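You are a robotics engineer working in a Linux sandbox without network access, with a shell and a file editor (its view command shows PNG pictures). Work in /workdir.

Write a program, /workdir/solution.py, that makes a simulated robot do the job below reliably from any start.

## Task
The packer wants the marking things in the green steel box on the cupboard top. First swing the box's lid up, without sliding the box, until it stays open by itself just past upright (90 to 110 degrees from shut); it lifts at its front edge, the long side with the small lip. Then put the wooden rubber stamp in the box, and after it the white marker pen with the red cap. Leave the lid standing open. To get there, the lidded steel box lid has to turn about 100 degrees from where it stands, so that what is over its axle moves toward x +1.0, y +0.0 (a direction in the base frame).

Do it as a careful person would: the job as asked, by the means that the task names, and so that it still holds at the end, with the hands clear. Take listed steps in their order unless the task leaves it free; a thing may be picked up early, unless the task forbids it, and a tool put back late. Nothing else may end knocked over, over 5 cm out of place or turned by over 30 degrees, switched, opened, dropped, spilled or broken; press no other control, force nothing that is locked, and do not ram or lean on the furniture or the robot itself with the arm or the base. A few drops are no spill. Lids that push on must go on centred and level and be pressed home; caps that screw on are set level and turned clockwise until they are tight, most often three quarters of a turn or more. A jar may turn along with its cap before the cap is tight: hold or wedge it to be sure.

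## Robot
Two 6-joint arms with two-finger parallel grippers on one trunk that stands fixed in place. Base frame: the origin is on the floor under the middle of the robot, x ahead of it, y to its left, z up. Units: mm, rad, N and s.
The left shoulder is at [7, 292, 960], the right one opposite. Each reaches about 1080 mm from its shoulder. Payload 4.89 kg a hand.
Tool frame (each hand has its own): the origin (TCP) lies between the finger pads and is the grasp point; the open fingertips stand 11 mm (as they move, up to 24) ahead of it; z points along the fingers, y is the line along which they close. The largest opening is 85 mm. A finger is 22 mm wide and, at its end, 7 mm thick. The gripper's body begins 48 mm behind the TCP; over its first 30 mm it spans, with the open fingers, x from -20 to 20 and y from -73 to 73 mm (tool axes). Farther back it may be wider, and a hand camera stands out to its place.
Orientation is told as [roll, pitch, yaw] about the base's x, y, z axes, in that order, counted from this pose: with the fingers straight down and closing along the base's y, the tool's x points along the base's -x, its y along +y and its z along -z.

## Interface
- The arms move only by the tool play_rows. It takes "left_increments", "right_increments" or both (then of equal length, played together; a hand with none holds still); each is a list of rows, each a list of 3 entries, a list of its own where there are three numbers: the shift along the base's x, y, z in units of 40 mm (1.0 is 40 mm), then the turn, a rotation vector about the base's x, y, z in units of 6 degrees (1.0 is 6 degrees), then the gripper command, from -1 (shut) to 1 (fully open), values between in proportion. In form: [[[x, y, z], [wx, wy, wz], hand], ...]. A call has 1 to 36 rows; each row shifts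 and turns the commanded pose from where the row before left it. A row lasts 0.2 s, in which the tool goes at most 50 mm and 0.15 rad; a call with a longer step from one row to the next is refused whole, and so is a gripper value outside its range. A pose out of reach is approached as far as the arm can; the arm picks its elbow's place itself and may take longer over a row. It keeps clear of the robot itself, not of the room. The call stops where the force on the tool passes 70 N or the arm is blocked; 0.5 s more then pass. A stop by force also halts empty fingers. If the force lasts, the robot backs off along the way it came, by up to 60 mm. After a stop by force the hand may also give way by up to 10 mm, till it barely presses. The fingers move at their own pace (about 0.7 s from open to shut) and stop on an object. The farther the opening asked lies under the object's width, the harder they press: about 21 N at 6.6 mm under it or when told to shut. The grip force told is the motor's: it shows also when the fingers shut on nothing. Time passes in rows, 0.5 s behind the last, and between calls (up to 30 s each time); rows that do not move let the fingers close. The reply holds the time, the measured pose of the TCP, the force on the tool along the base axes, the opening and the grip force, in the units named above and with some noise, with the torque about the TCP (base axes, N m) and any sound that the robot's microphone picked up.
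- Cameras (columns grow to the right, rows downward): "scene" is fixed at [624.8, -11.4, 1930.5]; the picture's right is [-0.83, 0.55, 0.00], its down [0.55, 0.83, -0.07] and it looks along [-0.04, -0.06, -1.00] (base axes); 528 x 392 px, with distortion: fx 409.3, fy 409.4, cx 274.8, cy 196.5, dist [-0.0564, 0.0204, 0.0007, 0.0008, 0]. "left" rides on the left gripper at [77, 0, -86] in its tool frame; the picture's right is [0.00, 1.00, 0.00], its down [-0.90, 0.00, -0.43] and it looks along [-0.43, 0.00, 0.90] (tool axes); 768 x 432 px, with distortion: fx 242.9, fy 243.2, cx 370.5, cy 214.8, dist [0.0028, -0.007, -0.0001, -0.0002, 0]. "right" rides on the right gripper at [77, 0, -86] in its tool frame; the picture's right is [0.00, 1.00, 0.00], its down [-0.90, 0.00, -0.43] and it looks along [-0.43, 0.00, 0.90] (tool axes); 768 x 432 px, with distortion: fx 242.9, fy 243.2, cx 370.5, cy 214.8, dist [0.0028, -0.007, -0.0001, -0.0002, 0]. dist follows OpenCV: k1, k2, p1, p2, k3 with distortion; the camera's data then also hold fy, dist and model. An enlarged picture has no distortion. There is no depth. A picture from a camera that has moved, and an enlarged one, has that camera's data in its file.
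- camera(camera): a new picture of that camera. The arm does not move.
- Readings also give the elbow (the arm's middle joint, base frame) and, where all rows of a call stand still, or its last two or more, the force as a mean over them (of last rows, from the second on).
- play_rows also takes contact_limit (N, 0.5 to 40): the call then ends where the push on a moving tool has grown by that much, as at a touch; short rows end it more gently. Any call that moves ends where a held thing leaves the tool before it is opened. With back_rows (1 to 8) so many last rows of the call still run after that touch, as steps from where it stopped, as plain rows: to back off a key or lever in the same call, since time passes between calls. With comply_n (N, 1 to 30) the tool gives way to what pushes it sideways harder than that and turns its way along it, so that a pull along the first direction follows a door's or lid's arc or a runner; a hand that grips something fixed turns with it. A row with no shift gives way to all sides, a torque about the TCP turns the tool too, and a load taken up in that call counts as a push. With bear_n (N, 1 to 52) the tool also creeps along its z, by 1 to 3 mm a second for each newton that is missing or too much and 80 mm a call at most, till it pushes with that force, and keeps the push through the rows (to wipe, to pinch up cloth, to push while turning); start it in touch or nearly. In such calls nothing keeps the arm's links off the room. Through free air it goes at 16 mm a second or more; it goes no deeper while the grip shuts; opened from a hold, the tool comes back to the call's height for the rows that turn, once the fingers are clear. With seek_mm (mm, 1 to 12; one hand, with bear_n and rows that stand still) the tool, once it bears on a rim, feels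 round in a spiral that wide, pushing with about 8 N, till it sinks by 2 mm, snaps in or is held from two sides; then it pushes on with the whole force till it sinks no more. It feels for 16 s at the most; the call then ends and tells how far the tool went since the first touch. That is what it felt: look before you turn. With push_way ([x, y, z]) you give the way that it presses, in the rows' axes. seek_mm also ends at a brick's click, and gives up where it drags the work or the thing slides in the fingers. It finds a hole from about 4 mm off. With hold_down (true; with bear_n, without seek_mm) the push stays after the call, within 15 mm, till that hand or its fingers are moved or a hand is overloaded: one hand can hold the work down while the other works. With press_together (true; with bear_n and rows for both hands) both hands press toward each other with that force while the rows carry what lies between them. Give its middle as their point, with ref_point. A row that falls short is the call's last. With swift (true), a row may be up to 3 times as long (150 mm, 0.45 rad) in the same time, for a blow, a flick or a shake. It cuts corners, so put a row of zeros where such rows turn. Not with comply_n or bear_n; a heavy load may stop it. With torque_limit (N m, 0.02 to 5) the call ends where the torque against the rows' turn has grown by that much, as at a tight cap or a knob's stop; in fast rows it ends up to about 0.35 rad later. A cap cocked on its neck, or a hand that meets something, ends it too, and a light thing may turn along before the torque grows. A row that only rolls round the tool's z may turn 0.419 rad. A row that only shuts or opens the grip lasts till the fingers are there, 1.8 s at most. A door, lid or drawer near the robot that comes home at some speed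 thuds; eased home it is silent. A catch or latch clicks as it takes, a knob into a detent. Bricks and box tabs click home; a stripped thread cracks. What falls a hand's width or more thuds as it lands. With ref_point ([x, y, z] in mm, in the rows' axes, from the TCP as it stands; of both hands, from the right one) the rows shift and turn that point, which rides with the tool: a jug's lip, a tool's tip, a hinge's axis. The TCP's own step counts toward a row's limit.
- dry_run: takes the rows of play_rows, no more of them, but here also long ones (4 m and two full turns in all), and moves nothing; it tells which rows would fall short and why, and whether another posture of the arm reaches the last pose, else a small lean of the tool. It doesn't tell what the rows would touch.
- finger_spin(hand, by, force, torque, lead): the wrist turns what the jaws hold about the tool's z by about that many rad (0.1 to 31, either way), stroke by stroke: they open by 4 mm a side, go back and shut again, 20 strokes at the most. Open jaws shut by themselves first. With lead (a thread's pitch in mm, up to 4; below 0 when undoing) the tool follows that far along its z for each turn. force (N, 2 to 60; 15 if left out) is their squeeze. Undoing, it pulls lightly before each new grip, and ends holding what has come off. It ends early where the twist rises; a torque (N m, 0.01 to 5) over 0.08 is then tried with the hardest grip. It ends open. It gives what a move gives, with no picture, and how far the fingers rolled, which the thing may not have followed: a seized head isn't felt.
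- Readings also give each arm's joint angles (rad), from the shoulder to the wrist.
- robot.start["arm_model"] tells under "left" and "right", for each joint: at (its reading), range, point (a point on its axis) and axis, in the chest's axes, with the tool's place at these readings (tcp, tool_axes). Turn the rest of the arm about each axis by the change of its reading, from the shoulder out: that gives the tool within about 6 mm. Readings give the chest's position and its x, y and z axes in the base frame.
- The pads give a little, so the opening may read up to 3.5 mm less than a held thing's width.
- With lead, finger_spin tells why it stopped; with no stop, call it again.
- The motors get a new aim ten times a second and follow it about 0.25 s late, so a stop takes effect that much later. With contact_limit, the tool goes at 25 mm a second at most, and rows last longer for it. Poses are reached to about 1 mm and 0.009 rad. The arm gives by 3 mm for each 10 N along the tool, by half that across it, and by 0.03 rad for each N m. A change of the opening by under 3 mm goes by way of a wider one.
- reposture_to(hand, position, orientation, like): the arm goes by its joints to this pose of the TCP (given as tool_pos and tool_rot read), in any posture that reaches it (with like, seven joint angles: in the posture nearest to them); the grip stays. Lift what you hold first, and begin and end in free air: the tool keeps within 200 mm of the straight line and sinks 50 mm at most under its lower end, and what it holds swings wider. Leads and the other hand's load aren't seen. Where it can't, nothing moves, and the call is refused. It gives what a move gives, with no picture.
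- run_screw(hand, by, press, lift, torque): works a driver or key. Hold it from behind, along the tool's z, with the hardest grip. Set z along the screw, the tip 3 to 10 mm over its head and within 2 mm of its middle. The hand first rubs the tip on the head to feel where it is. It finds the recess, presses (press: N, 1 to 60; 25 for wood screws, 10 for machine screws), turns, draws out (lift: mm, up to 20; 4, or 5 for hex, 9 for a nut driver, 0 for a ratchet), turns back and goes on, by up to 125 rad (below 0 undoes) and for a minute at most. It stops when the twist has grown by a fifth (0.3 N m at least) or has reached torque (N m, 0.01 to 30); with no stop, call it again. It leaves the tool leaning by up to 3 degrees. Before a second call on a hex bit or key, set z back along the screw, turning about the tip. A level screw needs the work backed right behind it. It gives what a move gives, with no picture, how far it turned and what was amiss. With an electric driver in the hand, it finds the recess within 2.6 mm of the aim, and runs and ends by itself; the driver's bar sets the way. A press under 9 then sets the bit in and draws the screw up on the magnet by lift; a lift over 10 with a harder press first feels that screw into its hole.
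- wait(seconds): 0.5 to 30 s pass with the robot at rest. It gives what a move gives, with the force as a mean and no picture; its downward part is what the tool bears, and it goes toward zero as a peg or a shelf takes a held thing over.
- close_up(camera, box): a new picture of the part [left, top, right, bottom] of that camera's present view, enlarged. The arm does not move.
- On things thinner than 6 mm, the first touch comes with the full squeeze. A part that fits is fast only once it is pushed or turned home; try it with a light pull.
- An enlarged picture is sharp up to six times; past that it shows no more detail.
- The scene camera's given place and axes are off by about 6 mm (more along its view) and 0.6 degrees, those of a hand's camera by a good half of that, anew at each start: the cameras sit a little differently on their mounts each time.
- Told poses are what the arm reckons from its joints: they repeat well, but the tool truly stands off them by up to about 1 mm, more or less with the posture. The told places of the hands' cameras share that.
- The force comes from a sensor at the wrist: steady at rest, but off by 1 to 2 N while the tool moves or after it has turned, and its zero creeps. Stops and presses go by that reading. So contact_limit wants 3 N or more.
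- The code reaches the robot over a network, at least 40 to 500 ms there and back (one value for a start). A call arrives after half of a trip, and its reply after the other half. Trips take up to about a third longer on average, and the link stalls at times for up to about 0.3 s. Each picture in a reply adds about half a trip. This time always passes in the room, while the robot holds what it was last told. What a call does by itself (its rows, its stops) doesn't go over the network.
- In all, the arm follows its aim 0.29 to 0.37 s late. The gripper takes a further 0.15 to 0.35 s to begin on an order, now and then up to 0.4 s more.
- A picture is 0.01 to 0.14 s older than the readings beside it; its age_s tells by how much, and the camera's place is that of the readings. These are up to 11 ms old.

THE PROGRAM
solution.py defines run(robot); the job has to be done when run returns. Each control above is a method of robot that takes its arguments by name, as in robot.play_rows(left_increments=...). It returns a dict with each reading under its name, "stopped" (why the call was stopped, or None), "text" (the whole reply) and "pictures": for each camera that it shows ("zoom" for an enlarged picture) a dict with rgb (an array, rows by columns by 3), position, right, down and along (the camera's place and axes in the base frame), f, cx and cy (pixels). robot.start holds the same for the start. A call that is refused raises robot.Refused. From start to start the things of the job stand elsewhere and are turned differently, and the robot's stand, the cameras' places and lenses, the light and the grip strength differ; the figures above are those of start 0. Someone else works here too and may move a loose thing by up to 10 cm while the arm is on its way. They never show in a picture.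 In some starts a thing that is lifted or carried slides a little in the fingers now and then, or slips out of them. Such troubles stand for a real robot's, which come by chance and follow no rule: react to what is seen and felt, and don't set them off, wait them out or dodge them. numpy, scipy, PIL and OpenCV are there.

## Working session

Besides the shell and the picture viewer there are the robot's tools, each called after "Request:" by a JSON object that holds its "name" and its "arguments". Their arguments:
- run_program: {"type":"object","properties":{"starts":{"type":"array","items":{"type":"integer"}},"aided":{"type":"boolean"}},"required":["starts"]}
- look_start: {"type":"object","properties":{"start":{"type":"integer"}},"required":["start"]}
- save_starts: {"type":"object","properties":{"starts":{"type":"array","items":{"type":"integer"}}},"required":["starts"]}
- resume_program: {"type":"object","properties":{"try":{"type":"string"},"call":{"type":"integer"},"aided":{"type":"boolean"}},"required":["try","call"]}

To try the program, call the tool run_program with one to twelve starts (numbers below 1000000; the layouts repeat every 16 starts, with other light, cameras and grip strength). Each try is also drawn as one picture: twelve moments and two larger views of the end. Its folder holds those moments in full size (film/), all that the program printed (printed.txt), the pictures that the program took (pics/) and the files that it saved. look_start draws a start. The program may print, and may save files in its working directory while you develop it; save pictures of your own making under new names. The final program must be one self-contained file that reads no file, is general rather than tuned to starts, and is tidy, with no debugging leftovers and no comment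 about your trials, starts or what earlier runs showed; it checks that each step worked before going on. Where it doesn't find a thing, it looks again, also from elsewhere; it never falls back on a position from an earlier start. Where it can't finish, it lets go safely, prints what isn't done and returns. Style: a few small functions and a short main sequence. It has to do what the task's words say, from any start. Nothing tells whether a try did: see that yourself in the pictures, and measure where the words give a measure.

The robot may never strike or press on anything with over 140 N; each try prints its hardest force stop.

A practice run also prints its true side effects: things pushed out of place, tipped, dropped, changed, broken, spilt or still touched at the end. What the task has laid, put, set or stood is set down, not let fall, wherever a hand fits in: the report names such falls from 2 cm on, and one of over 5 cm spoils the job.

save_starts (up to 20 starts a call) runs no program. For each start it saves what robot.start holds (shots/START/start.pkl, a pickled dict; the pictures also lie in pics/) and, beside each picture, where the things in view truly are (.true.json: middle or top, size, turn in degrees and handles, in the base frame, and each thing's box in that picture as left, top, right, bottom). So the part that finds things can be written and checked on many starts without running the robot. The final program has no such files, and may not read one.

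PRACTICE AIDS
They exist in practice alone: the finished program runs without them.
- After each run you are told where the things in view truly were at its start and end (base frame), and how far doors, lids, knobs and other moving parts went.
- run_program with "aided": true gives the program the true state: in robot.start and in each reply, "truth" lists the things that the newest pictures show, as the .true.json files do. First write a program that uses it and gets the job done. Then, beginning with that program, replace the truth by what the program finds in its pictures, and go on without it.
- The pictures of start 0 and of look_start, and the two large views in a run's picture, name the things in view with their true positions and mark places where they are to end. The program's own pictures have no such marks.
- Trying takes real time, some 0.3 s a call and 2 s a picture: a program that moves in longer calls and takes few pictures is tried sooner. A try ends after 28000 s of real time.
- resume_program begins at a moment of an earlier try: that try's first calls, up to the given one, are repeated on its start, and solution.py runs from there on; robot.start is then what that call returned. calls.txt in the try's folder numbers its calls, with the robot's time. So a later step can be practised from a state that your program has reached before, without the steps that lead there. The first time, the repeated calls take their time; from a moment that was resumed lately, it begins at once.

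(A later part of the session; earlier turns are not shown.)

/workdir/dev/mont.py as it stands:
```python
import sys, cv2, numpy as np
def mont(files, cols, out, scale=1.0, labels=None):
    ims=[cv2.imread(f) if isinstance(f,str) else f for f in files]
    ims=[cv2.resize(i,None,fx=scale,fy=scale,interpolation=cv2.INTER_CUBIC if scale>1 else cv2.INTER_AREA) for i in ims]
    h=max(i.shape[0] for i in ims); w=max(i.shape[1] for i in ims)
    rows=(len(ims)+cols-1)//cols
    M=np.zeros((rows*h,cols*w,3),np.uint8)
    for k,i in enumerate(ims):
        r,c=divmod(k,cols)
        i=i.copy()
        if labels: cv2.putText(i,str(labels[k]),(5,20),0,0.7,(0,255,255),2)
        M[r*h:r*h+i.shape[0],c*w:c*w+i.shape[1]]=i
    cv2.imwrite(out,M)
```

View /workdir/dev/m0.png

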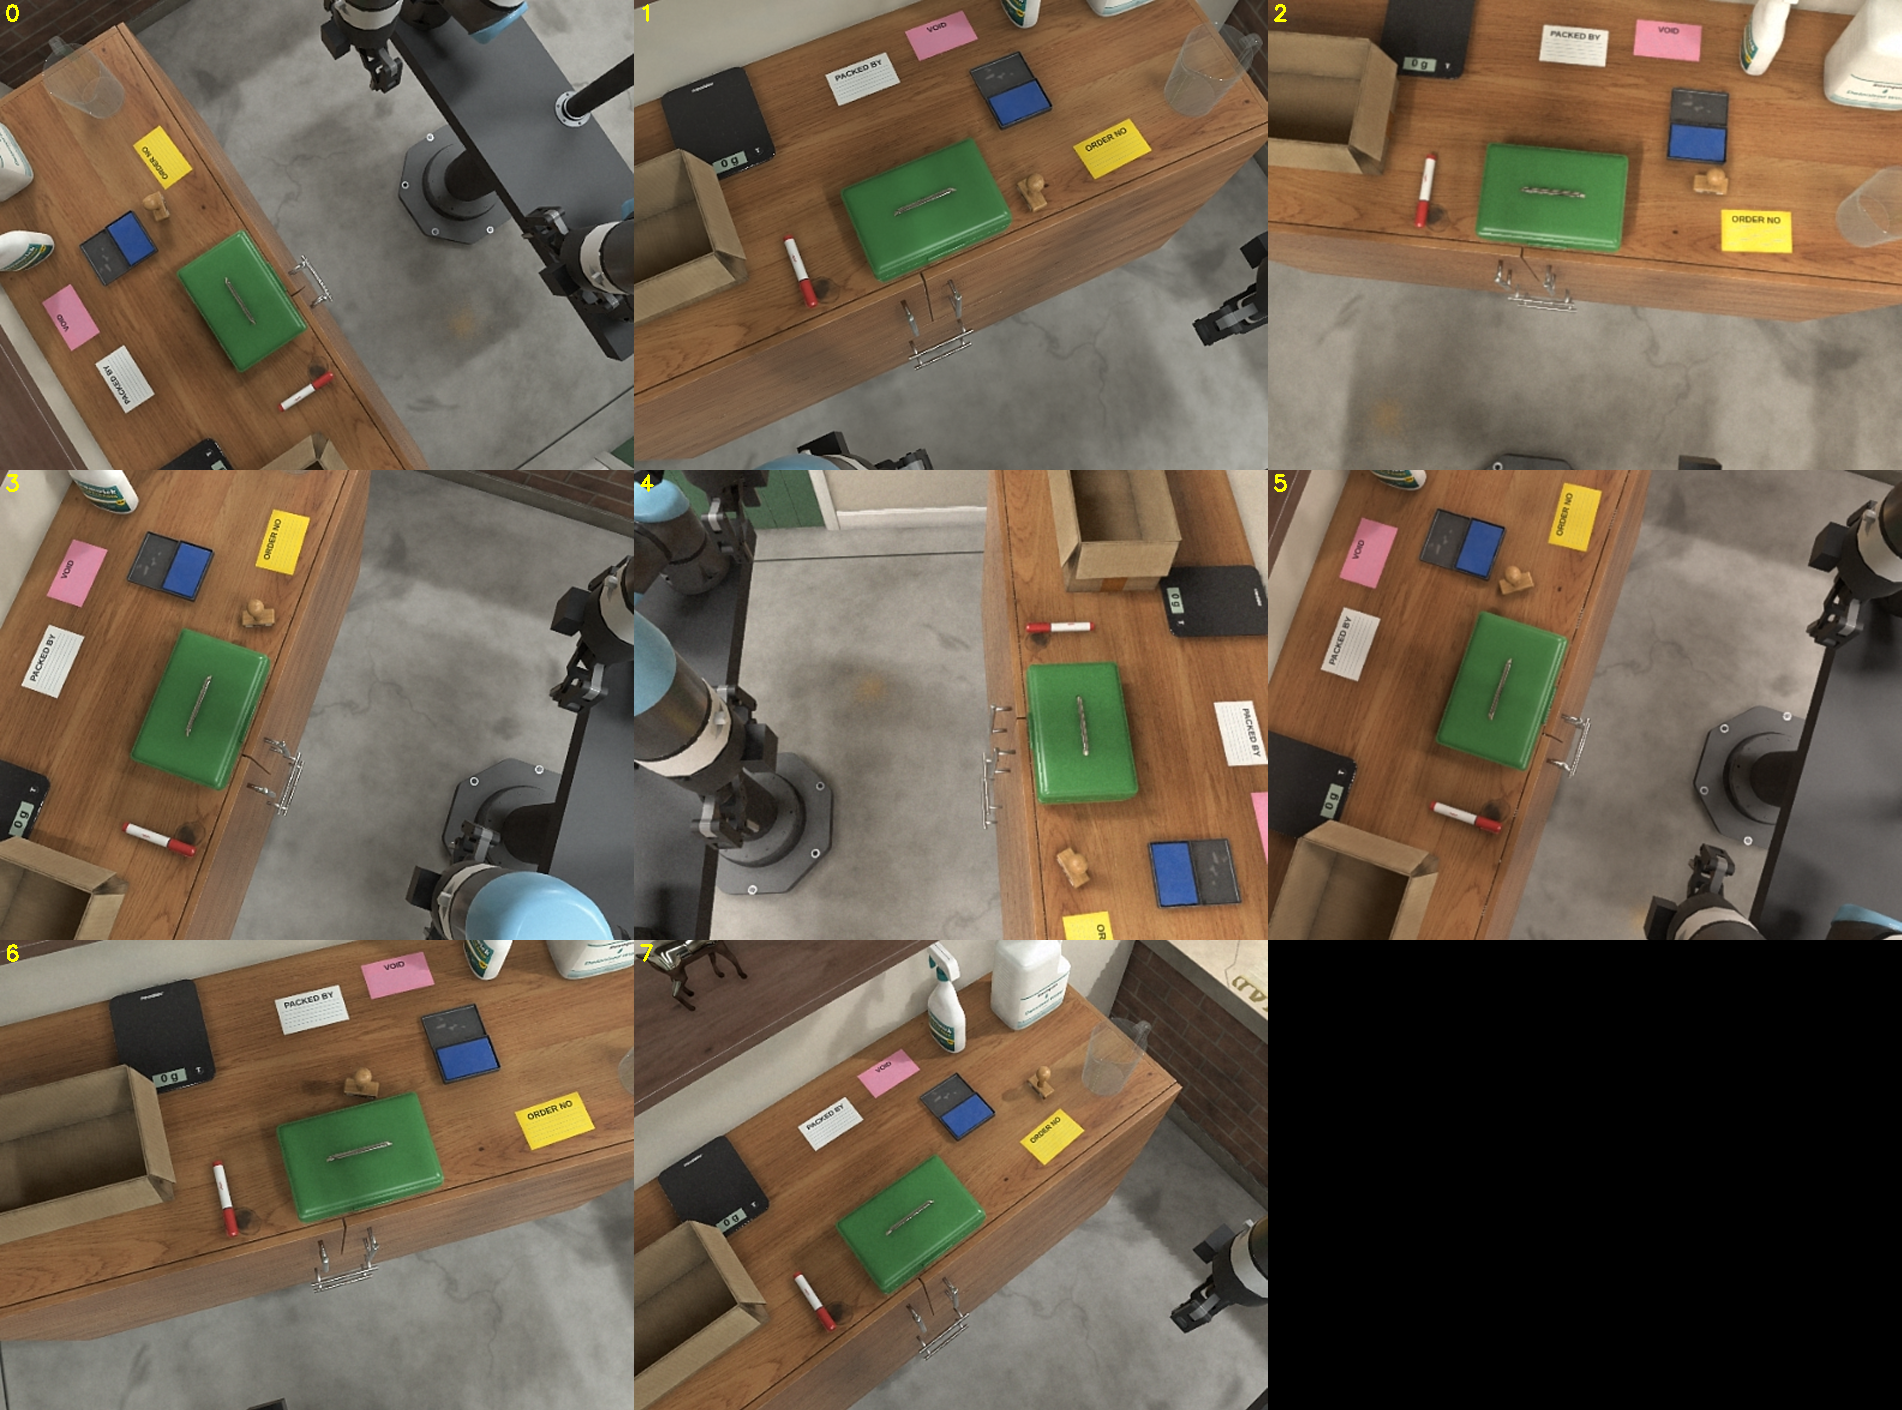

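View /workdir/dev/m1.png

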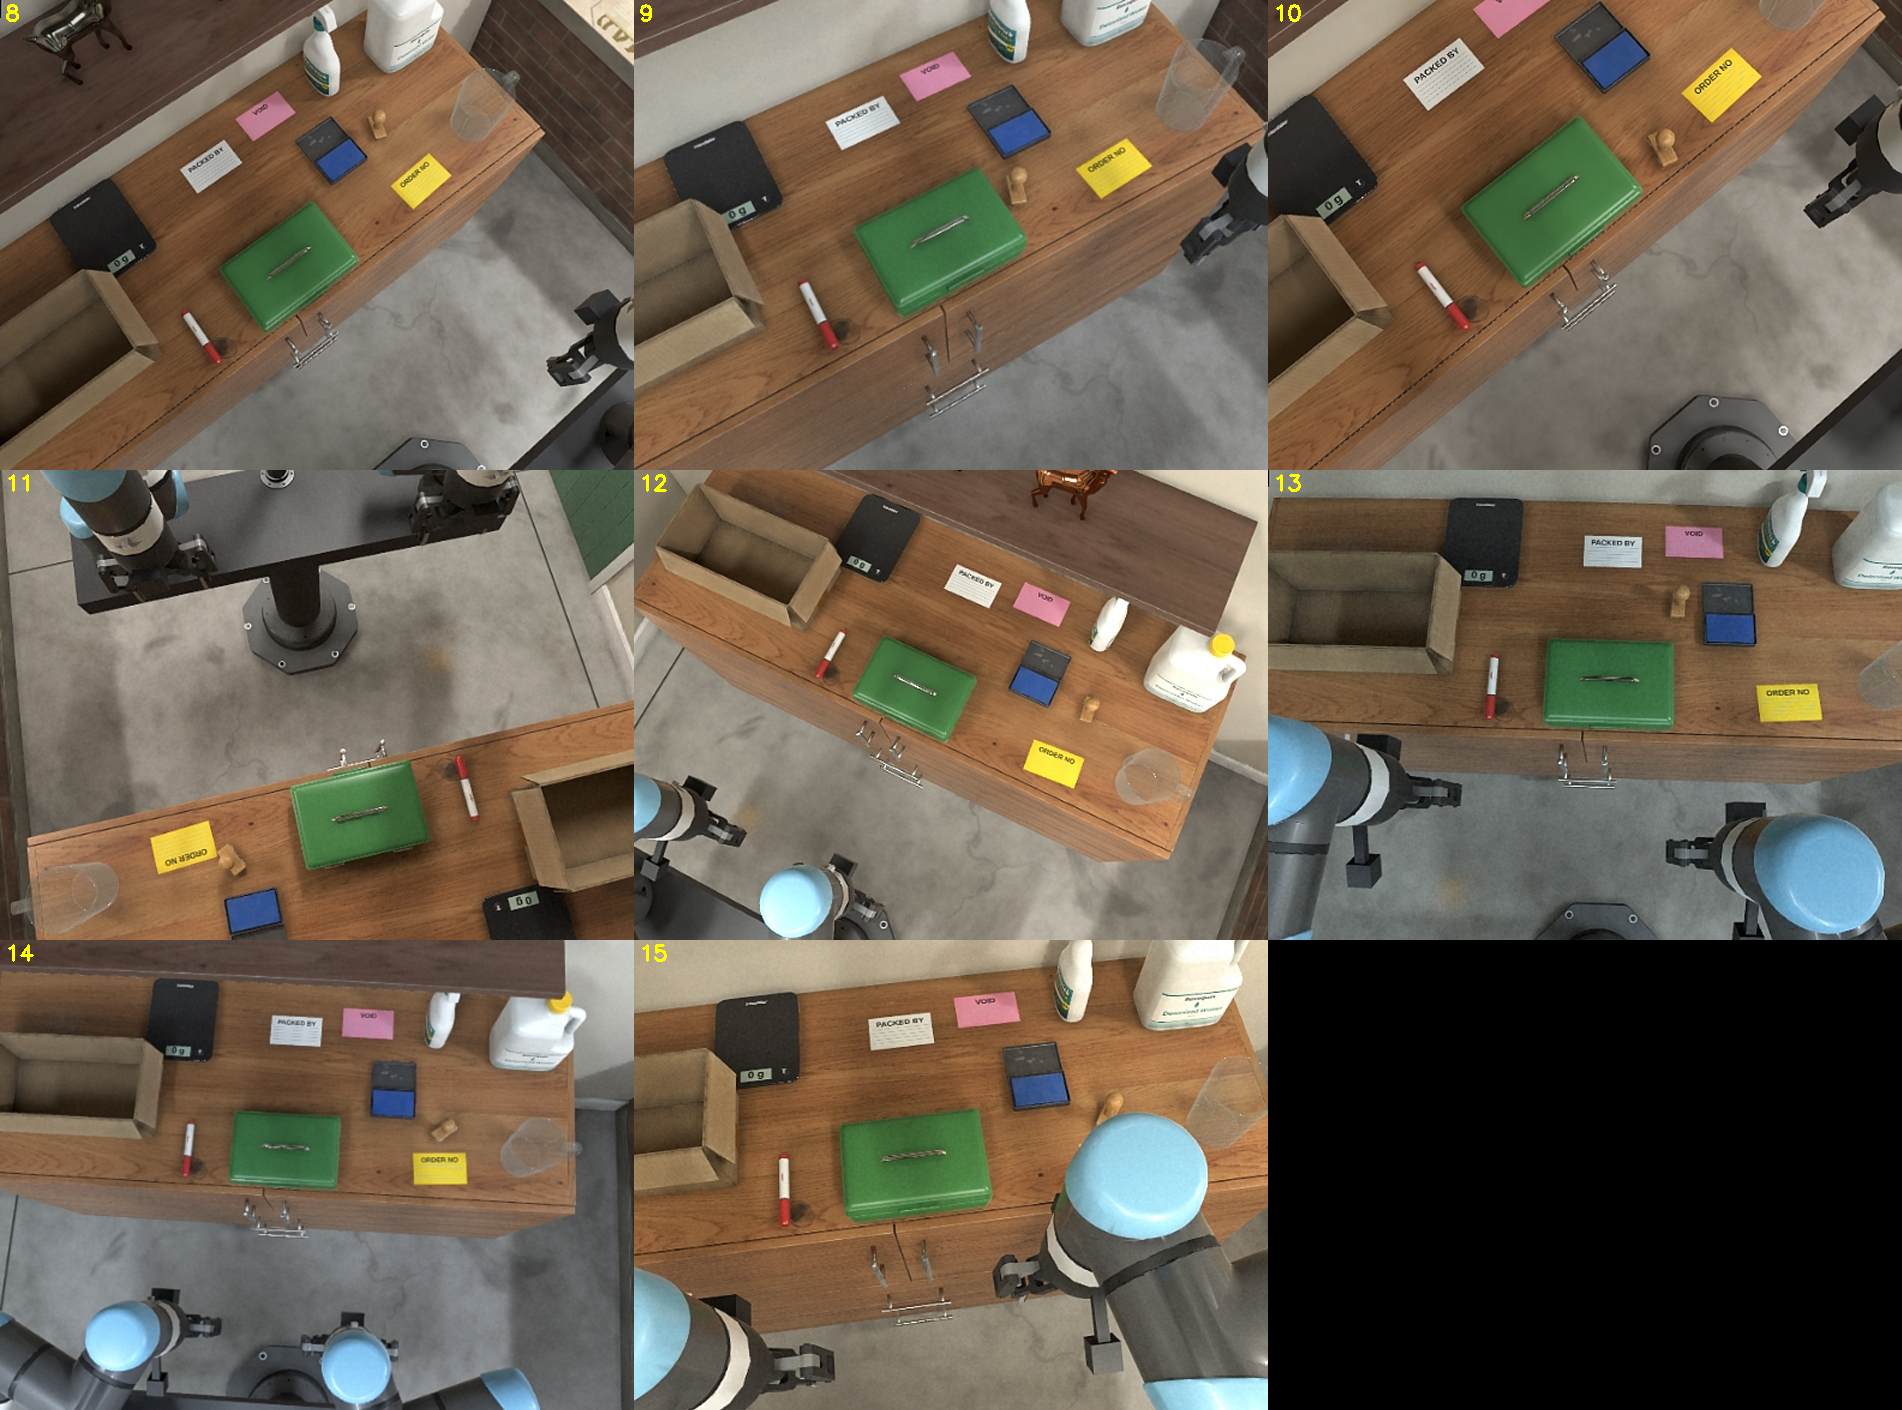

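```bash
cd /workdir; cat > dev/base.py <<'E'
import numpy as np, cv2, pickle
from scipy.spatial.transform import Rotation as Rot

DOWN = np.diag([-1.0, 1.0, -1.0])

def rot(axis, deg):
    return Rot.from_euler(axis, deg, degrees=True).as_matrix()

class Arm:
    def __init__(s, robot, side):
        s.robot, s.side = robot, side
        s.grip = 1.0
        s.note(robot.start)
        s.cp, s.cR = s.p.copy(), s.R.copy()
    def note(s, r):
        s.last = r
        s.p = np.array(r[s.side + '_tool_pos'], float)
        s.R = Rot.from_euler('xyz', r[s.side + '_tool_rot']).as_matrix() @ DOWN
        s.w = r[s.side + '_grip_width']
        s.f = np.array(r[s.side + '_ft_force'], float)
    def rows(s, poses, step=45., turn=0.14):
        p, R = s.p, s.R
        out = []
        for q, Q in poses:
            q = np.array(q, float)
            w = Rot.from_matrix(Q @ R.T).as_rotvec()
            n = max(1, int(np.ceil(max(np.linalg.norm(q - p) / step, np.linalg.norm(w) / turn))))
            out += [[((q - p) / n / 40).tolist(), (np.degrees(w) / n / 6).tolist(), s.grip]] * n
            p, R = q, Q
        return out
    def go(s, p, R=None, grip=None, step=45., turn=0.14, **kw):
        return s.path([(p, s.R if R is None else R)], grip, step, turn, **kw)
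    def path(s, poses, grip=None, step=45., turn=0.14, **kw):
        if grip is not None: s.grip = grip
        rows = s.rows(poses, step, turn)
        for i in range(0, len(rows), 36):
            r = s.robot.play_rows(**{s.side + '_increments': rows[i:i + 36]}, **kw)
            s.note(r)
            if r['stopped']: break
        print(s.side, 'aim', np.round(poses[-1][0], 1), 'at', s.p, r[s.side + '_tool_rot'], 'w', s.w, 'f', s.f, 't', r['clock'], r['stopped'])
        return r
def thing(r, name):
    t = r['truth']
    t = t['things'] if isinstance(t, dict) else t
    return [x for x in t if name in x['name']][0]
E
cat > dev/e1.py <<'E'
def run(robot):
    print(robot.start['truth'])
    L, Rr = Arm(robot, 'left'), Arm(robot, 'right')
    lid = thing(robot.start, 'lid'); st = thing(robot.start, 'stamp'); mk = thing(robot.start, 'marker')
    lip = np.array(lid['handles'][0])
    shots = []
    def snap(a, box=None):
        r = robot.camera(camera=a.side) if box is None else robot.close_up(camera=a.side, box=box)
        shots.append(r['pictures'])
        return r
    s = np.array(st['centre'])
    r = Rr.go(s + [-40, 0, 170], DOWN)
    print(r['text']); print(r.keys(), r['pictures'].keys())
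    r = snap(Rr); print(r['text']); print(r.keys())
    r = snap(Rr, [256, 100, 512, 300]); print(r['text']); print({k: v for k, v in r['pictures']['zoom'].items() if k != 'rgb'}, r['pictures']['zoom']['rgb'].shape)
    Rr.go(s + [-120, 0, 90], rot('y', -30) @ DOWN)
    snap(Rr); snap(Rr, [256, 100, 512, 300])
    Rr.go([450, -350, 1200], DOWN)
    m = np.array(mk['centre'])
    L.go(m + [-30, 0, 170], DOWN); snap(L)
    L.go(lip + [50, 0, 190], DOWN); snap(L)
    L.go(lip + [-40, 0, 100], DOWN); snap(L); snap(L, [256, 100, 512, 300])
    L.go(lip + [-100, 0, 40], rot('y', -45) @ DOWN); snap(L); snap(L, [256, 100, 512, 300])
    L.go(lip + [-90, 0, 0], rot('y', -70) @ DOWN); snap(L); snap(L, [256, 100, 512, 300])
    r = L.go(lip + [-70, 100, 20], rot('z', -45) @ rot('y', -60) @ DOWN); snap(L); snap(L, [256, 100, 512, 300])
    print(r['text'])
    pickle.dump(shots, open('shots.pkl', 'wb'))
E
cat dev/base.py dev/e1.py > solution.py
```

```text
(no output)
```

Request:
{"name": "run_program", "arguments": {"starts": [0], "aided": true}}

```text
start 0: the program ran to its end; ended at 27 s after 23 calls; force stops 0; side effects: none; picture: runs/002_start0/film.png
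truly, at the start (base frame, mm): lidded steel box lid middle [798.0, -50.0, 926.0], turned to -0.0 degrees (shut 0.0, open 105.0); rubber stamp middle [853.0, -327.0, 889.0], turned -103.0 degrees; marker pen middle [800.0, 190.0, 859.0], turned 180.0 degrees
truly, at the end (base frame, mm): lidded steel box lid middle [798.0, -50.0, 926.0], turned to -0.0 degrees (shut 0.0, open 105.0); rubber stamp middle [853.0, -327.0, 889.0], turned -103.0 degrees; marker pen middle [800.0, 190.0, 859.0], turned 180.0 degrees; lidded steel box middle [800.0, -50.0, 876.0], turned -90.0 degrees; left packing cupboard door middle [707.0, 373.0, 665.0], turned to 0.0 degrees (shut 0.0, open 108.0); kitchen scale tare button middle [1044.0, 182.0, 869.0], slid to -0.0 (shut 0.0, open 2.0)
truly, parts that move: lidded steel box lid turns from 0 (shut) to 105 (open) degrees: -0 at the start, -0 to -0 on the way, -0 at the end; spray bottle trigger turns from 0 (shut) to 20 (open) degrees: -0 at the start, -0 to -0 on the way, -0 at the end; right packing cupboard door turns from 0 (shut) to 108 (open) degrees: 0 at the start, 0 to 0 on the way, 0 at the end; kitchen scale tare button slides from 0 (shut) to 2 (open) mm: -0 at the start, -0 to -0 on the way, -0 at the end; left packing cupboard door turns from 0 (shut) to 108 (open) degrees: 0 at the start, 0 to 0 on the way, 0 at the end
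.0]]
dict_keys(['stopped', 'text', 'clock', 'left_tool_pos', 'left_tool_rot', 'left_ft_force', 'left_wrist_torque', 'left_grip_width', 'left_gripper_force', 'left_joint angles', 'left_elbow', 'right_tool_pos', 'right_tool_rot', 'right_ft_force', 'right_wrist_torque', 'right_grip_width', 'right_gripper_force', 'right_joint angles', 'right_elbow', "right joints allow a turn about the tool's z of", 'chest position', 'chest axes', 'truth', 'pictures']) dict_keys([])
taken
dict_keys(['stopped', 'text', 'taken', 'truth', 'pictures'])
2.18 times; it has an f, cx and cy of its own
{'position': array([ 736.6, -326.9, 1144.5]), 'right': array([-8.0e-04,  1.0e+00, -2.8e-03]), 'down': array([0.9027, 0.002 , 0.4302]), 'along': array([ 0.4302, -0.0022, -0.9027]), 'f': 528.7, 'cx': 354.3, 'cy': 249.7, 'age_s': 0.029} (435, 768, 3)
right aim [ 733. -327.  979.] at [ 733.3 -328.1  978.4] [0.001, -0.527, 0.0] w 85.2 f [ 0.1 -0.7  1.1] t 5.6 None
right aim [ 450 -350 1200] at [ 449.5 -349.3 1199.9] [0.005, -0.009, 0.002] w 85.2 f [-0.3  0.   0.1] t 9.1 None
left aim [ 770.  190. 1029.] at [ 769.8  190.9 1029.4] [0.0, 0.002, 0.0] w 85.2 f [0.3 0.2 0.5] t 12.3 None
left aim [ 763.  -50. 1100.] at [ 762.4  -34.8 1094.6] [-0.002, -0.004, 0.0] w 85.2 f [0.2 0.1 0.2] t 15.0 None
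left aim [ 673.  -50. 1010.] at [ 673.   -49.2 1010.5] [0.002, 0.002, 0.0] w 85.2 f [0.2 0.1 0.5] t 17.2 None
left aim [613. -50. 950.] at [613.1 -50.4 950.3] [-0.007, -0.79, -0.002] w 85.2 f [-0.2  0.4  1.3] t 20.2 None
left aim [623. -50. 910.] at [623.  -49.7 909.7] [0.004, -1.213, 0.0] w 85.2 f [-0.9  0.3  2.1] t 22.6 None
left aim [643.  50. 930.] at [643.4  49.4 930.1] [0.009, -1.05, -0.791] w 85.2 f [-0.7 -1.1  1.5] t 25.6 None
clock: 25.6
left_tool_pos: [643.4, 49.4, 930.1]
left_tool_rot: [0.009, -1.05, -0.791]
left_ft_force: [-0.7, -1.1, 1.5]
left_wrist_torque: [0.2, 0.15, 0.14]
left_grip_width: 85.2
left_gripper_force: 0.0
left_joint angles: [0.195, 0.578, 0.0, 2.086, 3.632, 1.072, -0.323]
left_elbow: [285.8, 368.0, 1316.0]
right_tool_pos: [449.8, -349.2, 1200.0]
right_tool_rot: [0.002, 0.0, 0.002]
right_ft_force: [-0.1, -0.2, -0.1]
right_wrist_torque: [0.01, 0.0, 0.02]
right_grip_width: 85.2
right_gripper_force: 0.1
right_joint angles: [-0.166, -0.269, 0.0, 1.655, 1.386, 1.569, -0.168]
right_elbow: [-50.1, -394.0, 1370.0]
left joints allow a turn about the tool's z of: [2.618, -3.316]
chest position: [0.3, 0.1, 960.1]
chest axes: [[1.0, 0.0001, -0.0001], [-0.0001, 1.0, 0.0], [0.0001, 0.0, 1.0]]
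```

```bash
cd /workdir/runs/002_start0; ls . pics film; cat calls.txt | cut -c1-200; head -c 2500 printed.txt
```

```text
.:
calls.txt
film
film.png
pics
printed.txt
shots.pkl
solution.py

film:
00_0s.png
01_0s.png
02_6s.png
03_6s.png
04_12s.png
05_12s.png
06_17s.png
07_17s.png
08_23s.png
09_23s.png
10_27s.png
11_27s.png

pics:
000_left.json
000_left.png
000_right.json
000_right.png
000_scene.json
000_scene.png
002_right.json
002_right.png
003_zoom.json
003_zoom.png
006_right.json
006_right.png
007_zoom.json
007_zoom.png
011_left.json
011_left.png
013_left.json
013_left.png
015_left.json
015_left.png
017_zoom.json
017_zoom.png
019_left.json
019_left.png
020_zoom.json
020_zoom.png
023_left.json
023_left.png
024_zoom.json
024_zoom.png
026_left.json
026_left.png
027_zoom.json
027_zoom.png
1 3.0 s play_rows
2 3.3 s camera
3 3.7 s close_up
4 5.6 s play_rows
5 5.9 s camera
6 6.2 s close_up
7 9.1 s play_rows
8 12.3 s play_rows
9 12.5 s camera
10 15.0 s play_rows
11 15.3 s camera
12 17.2 s play_rows
13 17.5 s camera
14 17.9 s close_up
15 20.2 s play_rows
16 20.4 s camera
17 20.8 s close_up
18 22.6 s play_rows
19 22.9 s camera
20 23.4 s close_up
21 25.6 s play_rows
22 25.9 s camera
23 26.4 s close_up
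[{'name': 'lidded steel box lid', 'centre': [798.0, -50.0, 926.0], 'handles': [[713.0, -50.0, 910.0]], 'moves': 'turns', 'axis': [0.0, 1.0, 0.0], 'pivot': [886.0, -50.0, 904.0], 'now': -0.0, 'shut_open': [0.0, 105.0]}, {'name': 'rubber stamp', 'centre': [853.0, -327.0, 889.0], 'size': [62.0, 32.0, 78.0], 'yaw': -103.0, 'tilt': 0, 'foot_top_z': [850.0, 928.0], 'handles': [[853.0, -327.0, 911.0]]}, {'name': 'marker pen', 'centre': [800.0, 190.0, 859.0], 'size': [135.0, 20.0, 18.0], 'yaw': 180.0, 'tilt': 0, 'foot_top_z': [850.0, 868.0]}]
right aim [ 813. -327. 1059.] at [ 812.8 -326.4 1058.9] [-0.002, 0.002, 0.002] w 85.2 f [-0.1  0.  -0.1] t 3.0 None
clock: 3.0
left_tool_pos: [357.2, 152.2, 1271.4]
left_tool_rot: [0.0, -0.002, 0.0]
left_ft_force: [0.2, 0.0, -0.2]
left_wrist_torque: [0.01, 0.04, 0.0]
left_grip_width: 85.2
left_gripper_force: 0.1
left_joint angles: [0.393, -0.215, 0.0, 1.426, 1.213, 1.571, 0.393]
left_elbow: [-26.0, 448.0, 1375.0]
right_tool_pos: [812.8, -326.4, 1058.9]
right_tool_rot: [-0.002, 0.002, 0.002]
right_ft_force: [-0.1, 0.0, -0.1]
right_wrist_torque: [0.01, -0.02, 0.01]
right_grip_width: 85.2
right_gripper_force: 0.0
right_joint angles: [-0.054, 0.644, 0.0, 0.923, 1.566, 1.573, -0.056]
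right_elbow: [314.8, -426.9, 1300.0]
right joints allow a turn about the tool's z of: [2.967, -2.967]
chest position: [0.2, 0.2, 960.1]
chest axes: [[1.0, 0.0001, 0.0001], [-0.0001, 1.0, -0.0001], [-0.0001, 0.0001, 1.0]]
dict_keys(['stopped', 'text', 'clock', 'left_tool_pos', 'left_tool_rot', 'left_ft_force', 'left_wrist_torque', 'left_grip_width', 'left_gripper_force', 'left_joint angles', 'left_elbow', 'right_tool_pos', 'right_tool_rot', 'right_ft_force', 'right_wrist_torque', 'right_grip_width', 'right_gripper_force', 'right_joint angles', 'right_elbow', "right joints allow a turn about the tool's z of", 'chest position', 'chest axes', 'truth', 'pictures']) dict_keys([])
taken
dict_keys(['stopped', 'text', 'taken', 'truth', 'pictures'])
2.18 times; it has an f, cx and cy of its own
{'position': array([ 736.6, -326.9, 1144.5]), 'right': array([-8.0e-04,  1.0e+00, -2.8e-03]), 'down': array([0.9027, 0.002 , 0.4302]), 'along': array([ 0.4302, -0.0022, -0.9027]), 'f': 528.7, 'cx': 354.3, 'cy': 249.7, 'age_s': 0.029} (435, 768, 3)
right aim [ 733. -327.  979.] at [ 733.3 -328.1  978.4] [0.001, -0.527, 0.0] w 85.2 f [ 0.1 -0.7  1.1] t 5.6 None
right aim [ 450 -350 1200] at [ 449.5 -349.3 1199.9] [0.005, -0.009, 0.002] w 85.2 f [-0.3  0.   0.1] t 9.1 None
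```

View /workdir/runs/002_start0/film.png

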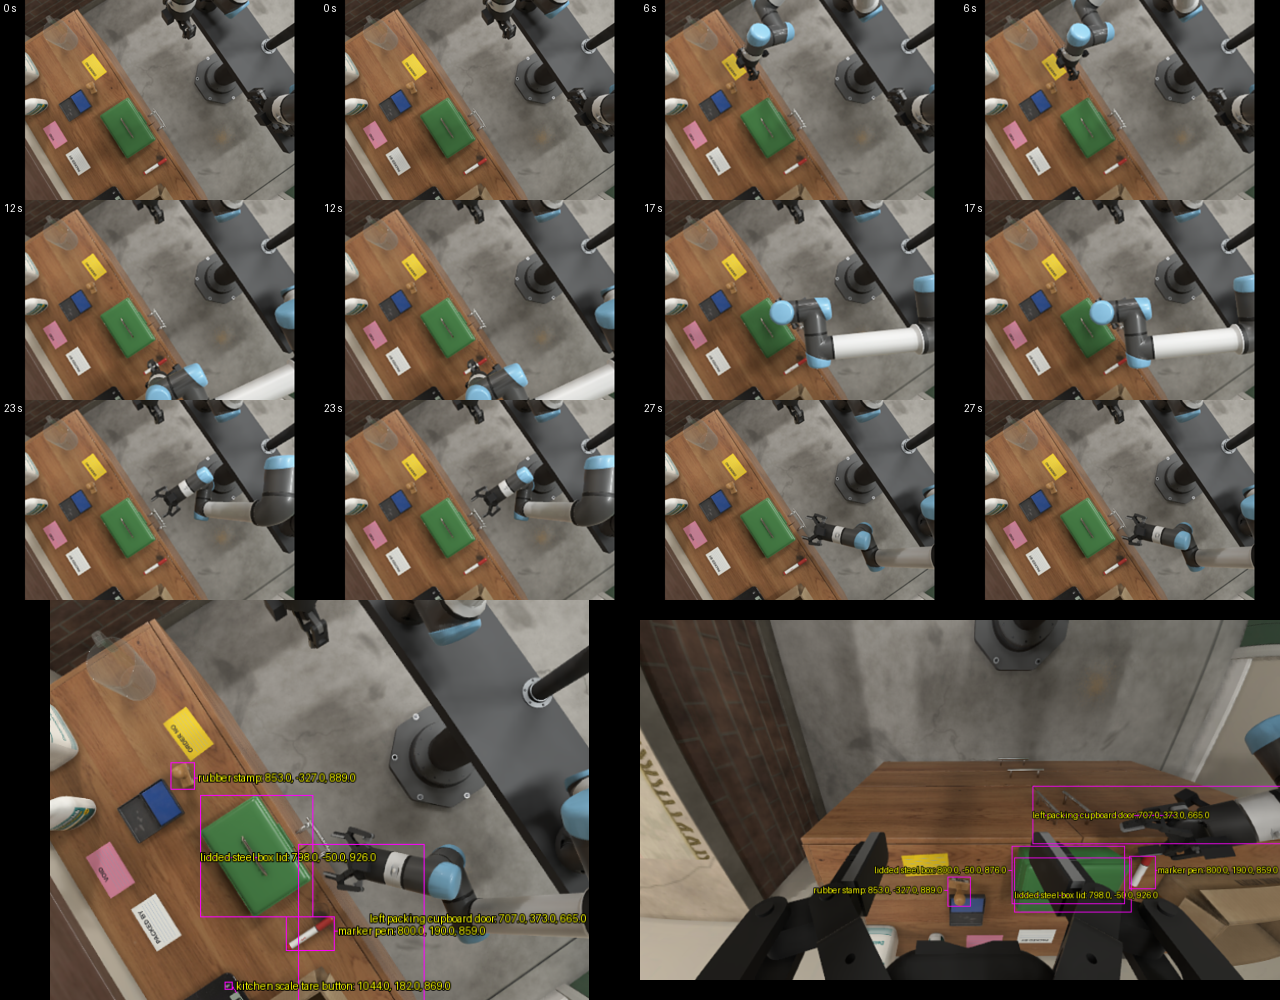

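```bash
cd /workdir/dev; python3 -c "
from mont import *
d='../runs/002_start0/pics/'
mont([d+f+'.png' for f in '002_right 003_zoom 006_right 007_zoom 011_left 013_left'.split()],2,'m0.png')
mont([d+f+'.png' for f in '015_left 017_zoom 019_left 020_zoom 023_left 024_zoom 026_left 027_zoom'.split()],2,'m1.png')
"
```

```text
(no output)
```

View /workdir/dev/m0.png

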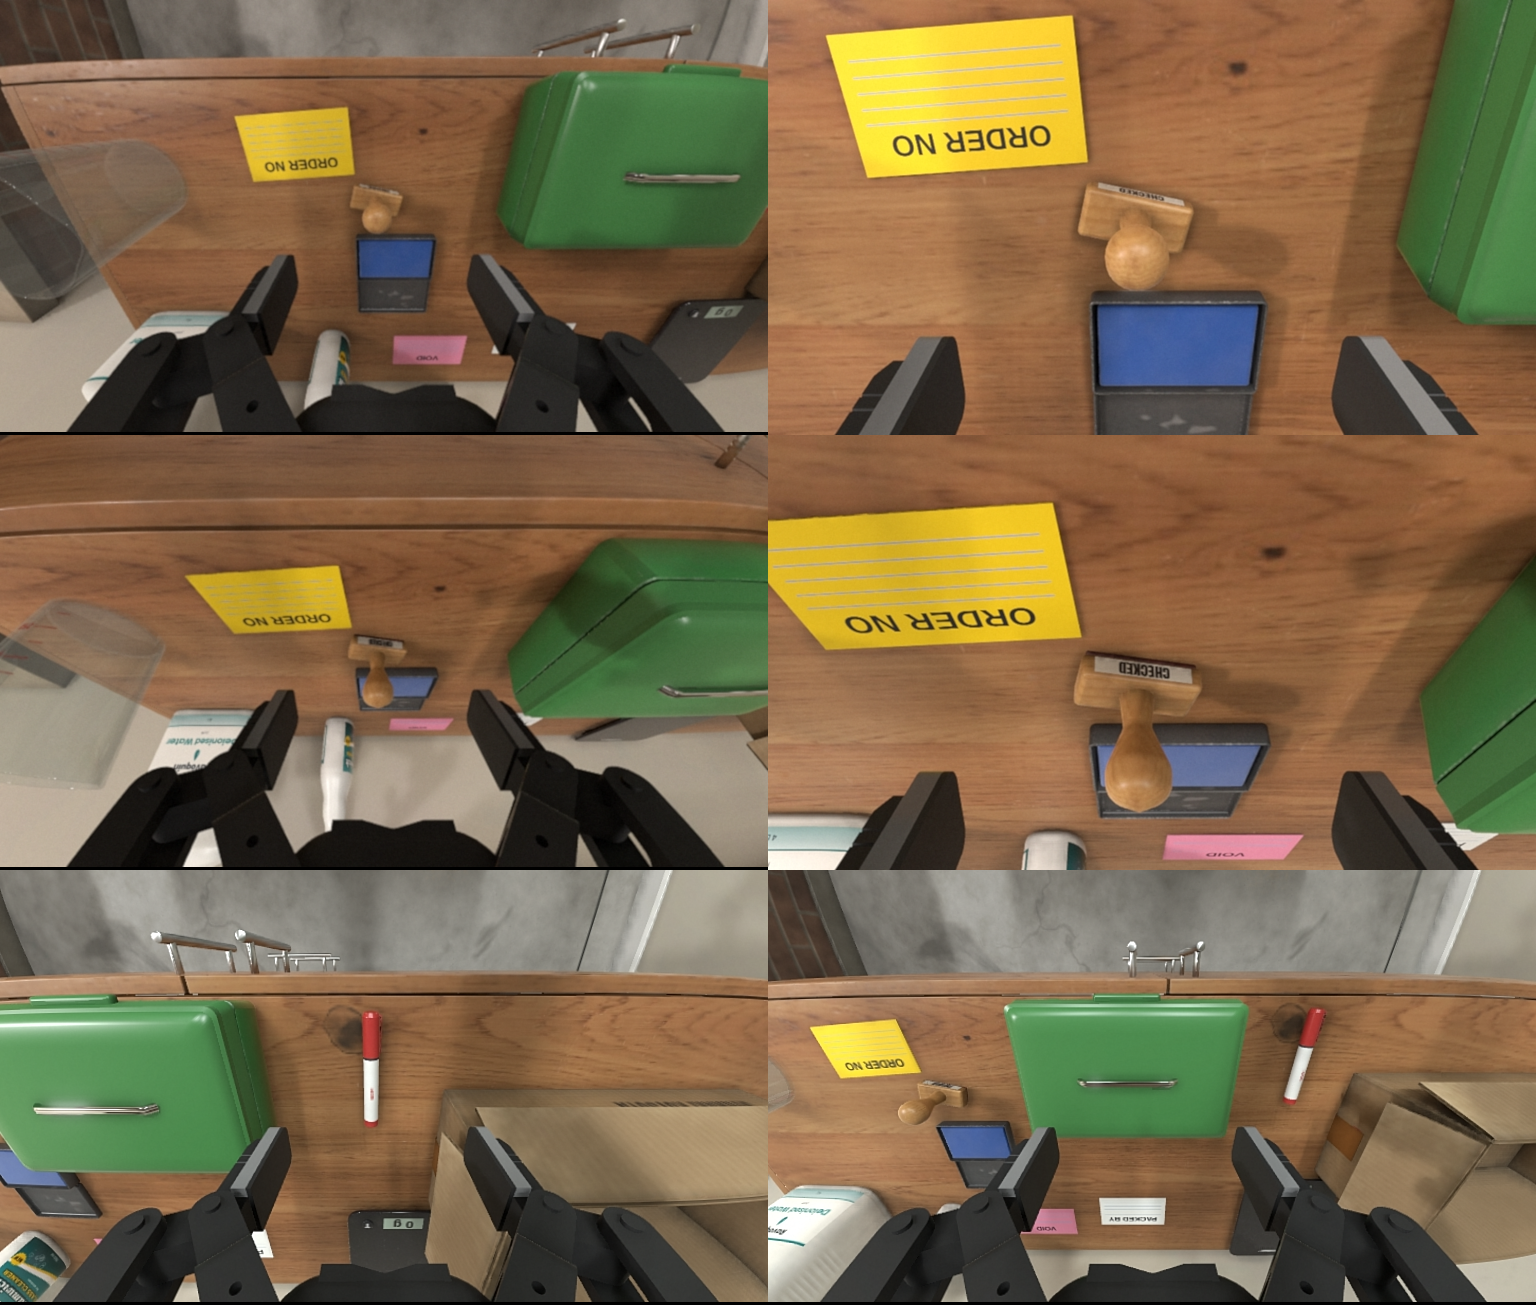

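View /workdir/dev/m1.png

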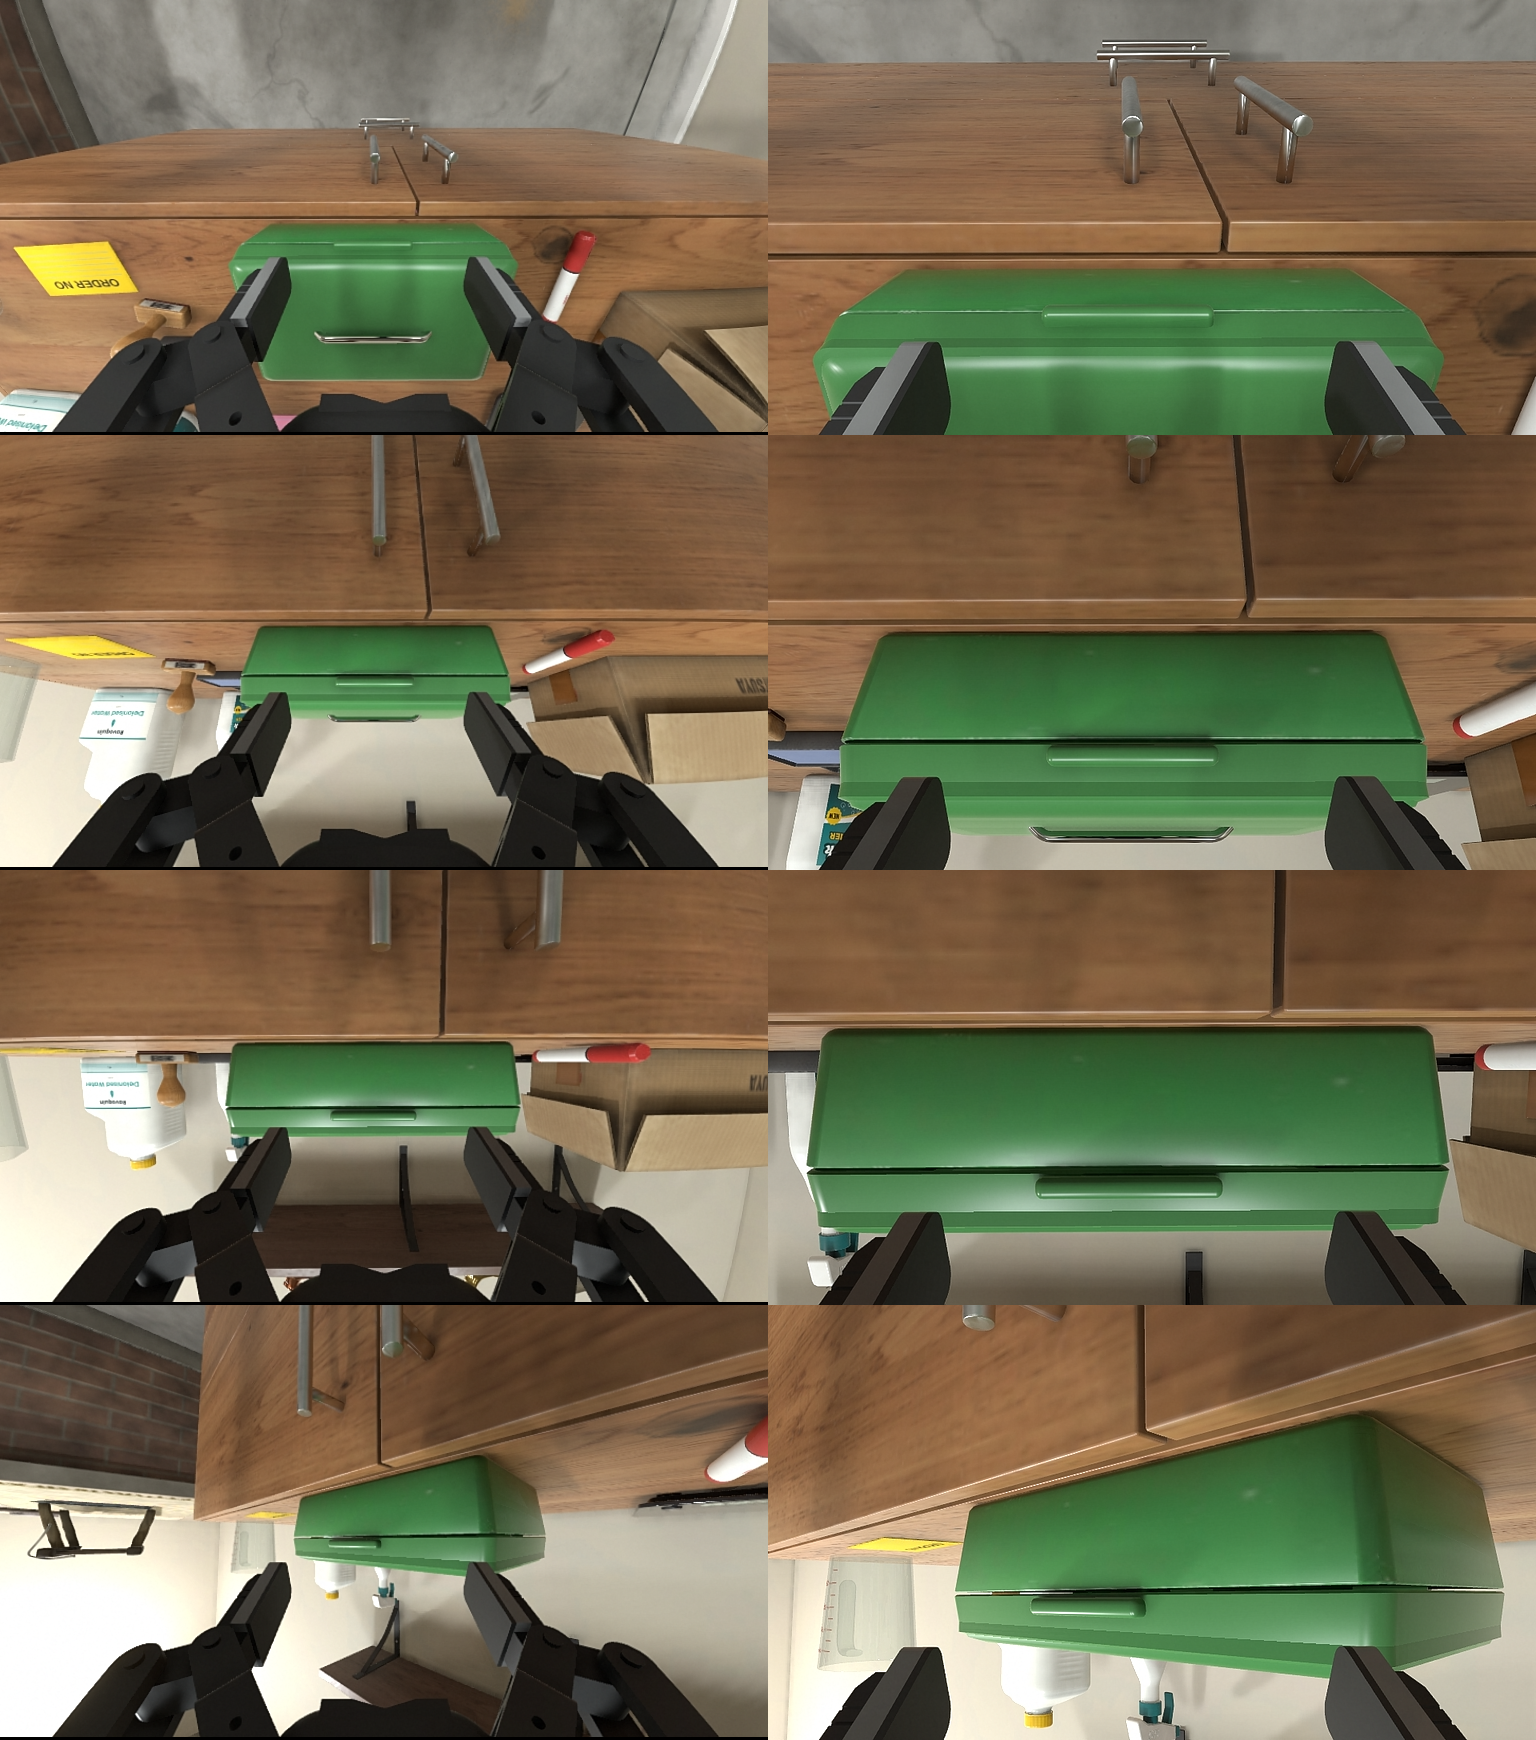

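```bash
cd /workdir/dev; cat > geo.py <<'E'
import numpy as np, cv2, json
def load(path):
    c=json.load(open(path+'.json'))
    c={k:(np.array(v) if isinstance(v,list) else v) for k,v in c.items()}
    c['rgb']=cv2.imread(path+'.png')[...,::-1].copy()
    return c
def axes(c): return np.array([c['right'],c['down'],c['along']])
def project(c,P):
    Q=(np.asarray(P,float)-c['position'])@axes(c).T
    x,y=Q[...,0]/Q[...,2],Q[...,1]/Q[...,2]
    if c.get('dist') is not None:
        k1,k2,p1,p2,k3=c['dist']; r=x*x+y*y; g=1+k1*r+k2*r*r+k3*r**3
        x,y=x*g+2*p1*x*y+p2*(r+2*x*x), y*g+p1*(r+2*y*y)+2*p2*x*y
    return np.stack([c['f']*x+c['cx'],c.get('fy',c['f'])*y+c['cy']],-1)
def ray(c,uv):
    K=np.array([[c['f'],0,c['cx']],[0,c.get('fy',c['f']),c['cy']],[0,0,1]])
    n=cv2.undistortPoints(np.asarray(uv,float).reshape(-1,1,2),K,c.get('dist')).reshape(-1,2)
    return np.c_[n,np.ones(len(n))]@axes(c)
def hit(c,uv,ax,v):
    d=ray(c,uv); t=(v-c['position'][ax])/d[:,ax]
    return c['position']+d*t[:,None]
def ortho(c,origin,ex,ey,w,h,res):
    u,v=np.meshgrid(np.arange(0,w,res),np.arange(0,h,res))
    P=np.array(origin)+u[...,None]*np.array(ex)+v[...,None]*np.array(ey)
    m=project(c,P).astype(np.float32)
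    return cv2.remap(c['rgb'],m[...,0],m[...,1],cv2.INTER_CUBIC)
def grid(im,res,step,o=(0,0),sg=(1,1)):
    im=im[...,::-1].copy(); ov=im.copy()
    for k in np.arange(0,im.shape[1]*res,step):
        x=int(round(k/res)); cv2.line(ov,(x,0),(x,im.shape[0]),(255,255,255),1); cv2.putText(im,str(int(o[0]+sg[0]*k)),(x+1,10),0,0.35,(0,255,255),1)
    for k in np.arange(0,im.shape[0]*res,step):
        y=int(round(k/res)); cv2.line(ov,(0,y),(im.shape[1],y),(255,255,255),1); cv2.putText(im,str(int(o[1]+sg[1]*k)),(1,y-1),0,0.35,(0,255,255),1)
    return cv2.addWeighted(im,0.75,ov,0.25,0)
E
python3 -c "
from geo import *
from mont import *
d='../runs/002_start0/pics/'
A=[]
for f in ['024_zoom','020_zoom','017_zoom']:
    c=load(d+f); print(c['position'])
    A.append(grid(ortho(c,[718,80,960],[0,-1,0],[0,0,-1],260,120,0.25),0.25,10,(80,960),(-1,-1)))
mont(A,1,'m0.png')
A=[]
for f in ['013_left','011_left','002_right']:
    c=load(d+f); print(c['position'])
    A.append(grid(ortho(c,[900,80,910],[0,-1,0],[-1,0,0],260,200,0.33),0.33,10,(80,900),(-1,-1)))
c=load(d+'007_zoom');print(c['position'])
A.append(grid(ortho(c,[853,-277,950],[0,-1,0],[0,0,-1],100,110,0.2),0.2,10,(50,100),(-1,-1)))
mont(A,2,'m1.png')
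"
```

```text
[515.7 -50.3 866.7]
[498.1 -50.1 955. ]
[ 596.5  -49.5 1096. ]
[ 685.2  -34.8 1179.6]
[ 692.7  191.1 1114.4]
[ 736.5 -326.8 1145.2]
[ 623.9 -328.  1014.8]
```

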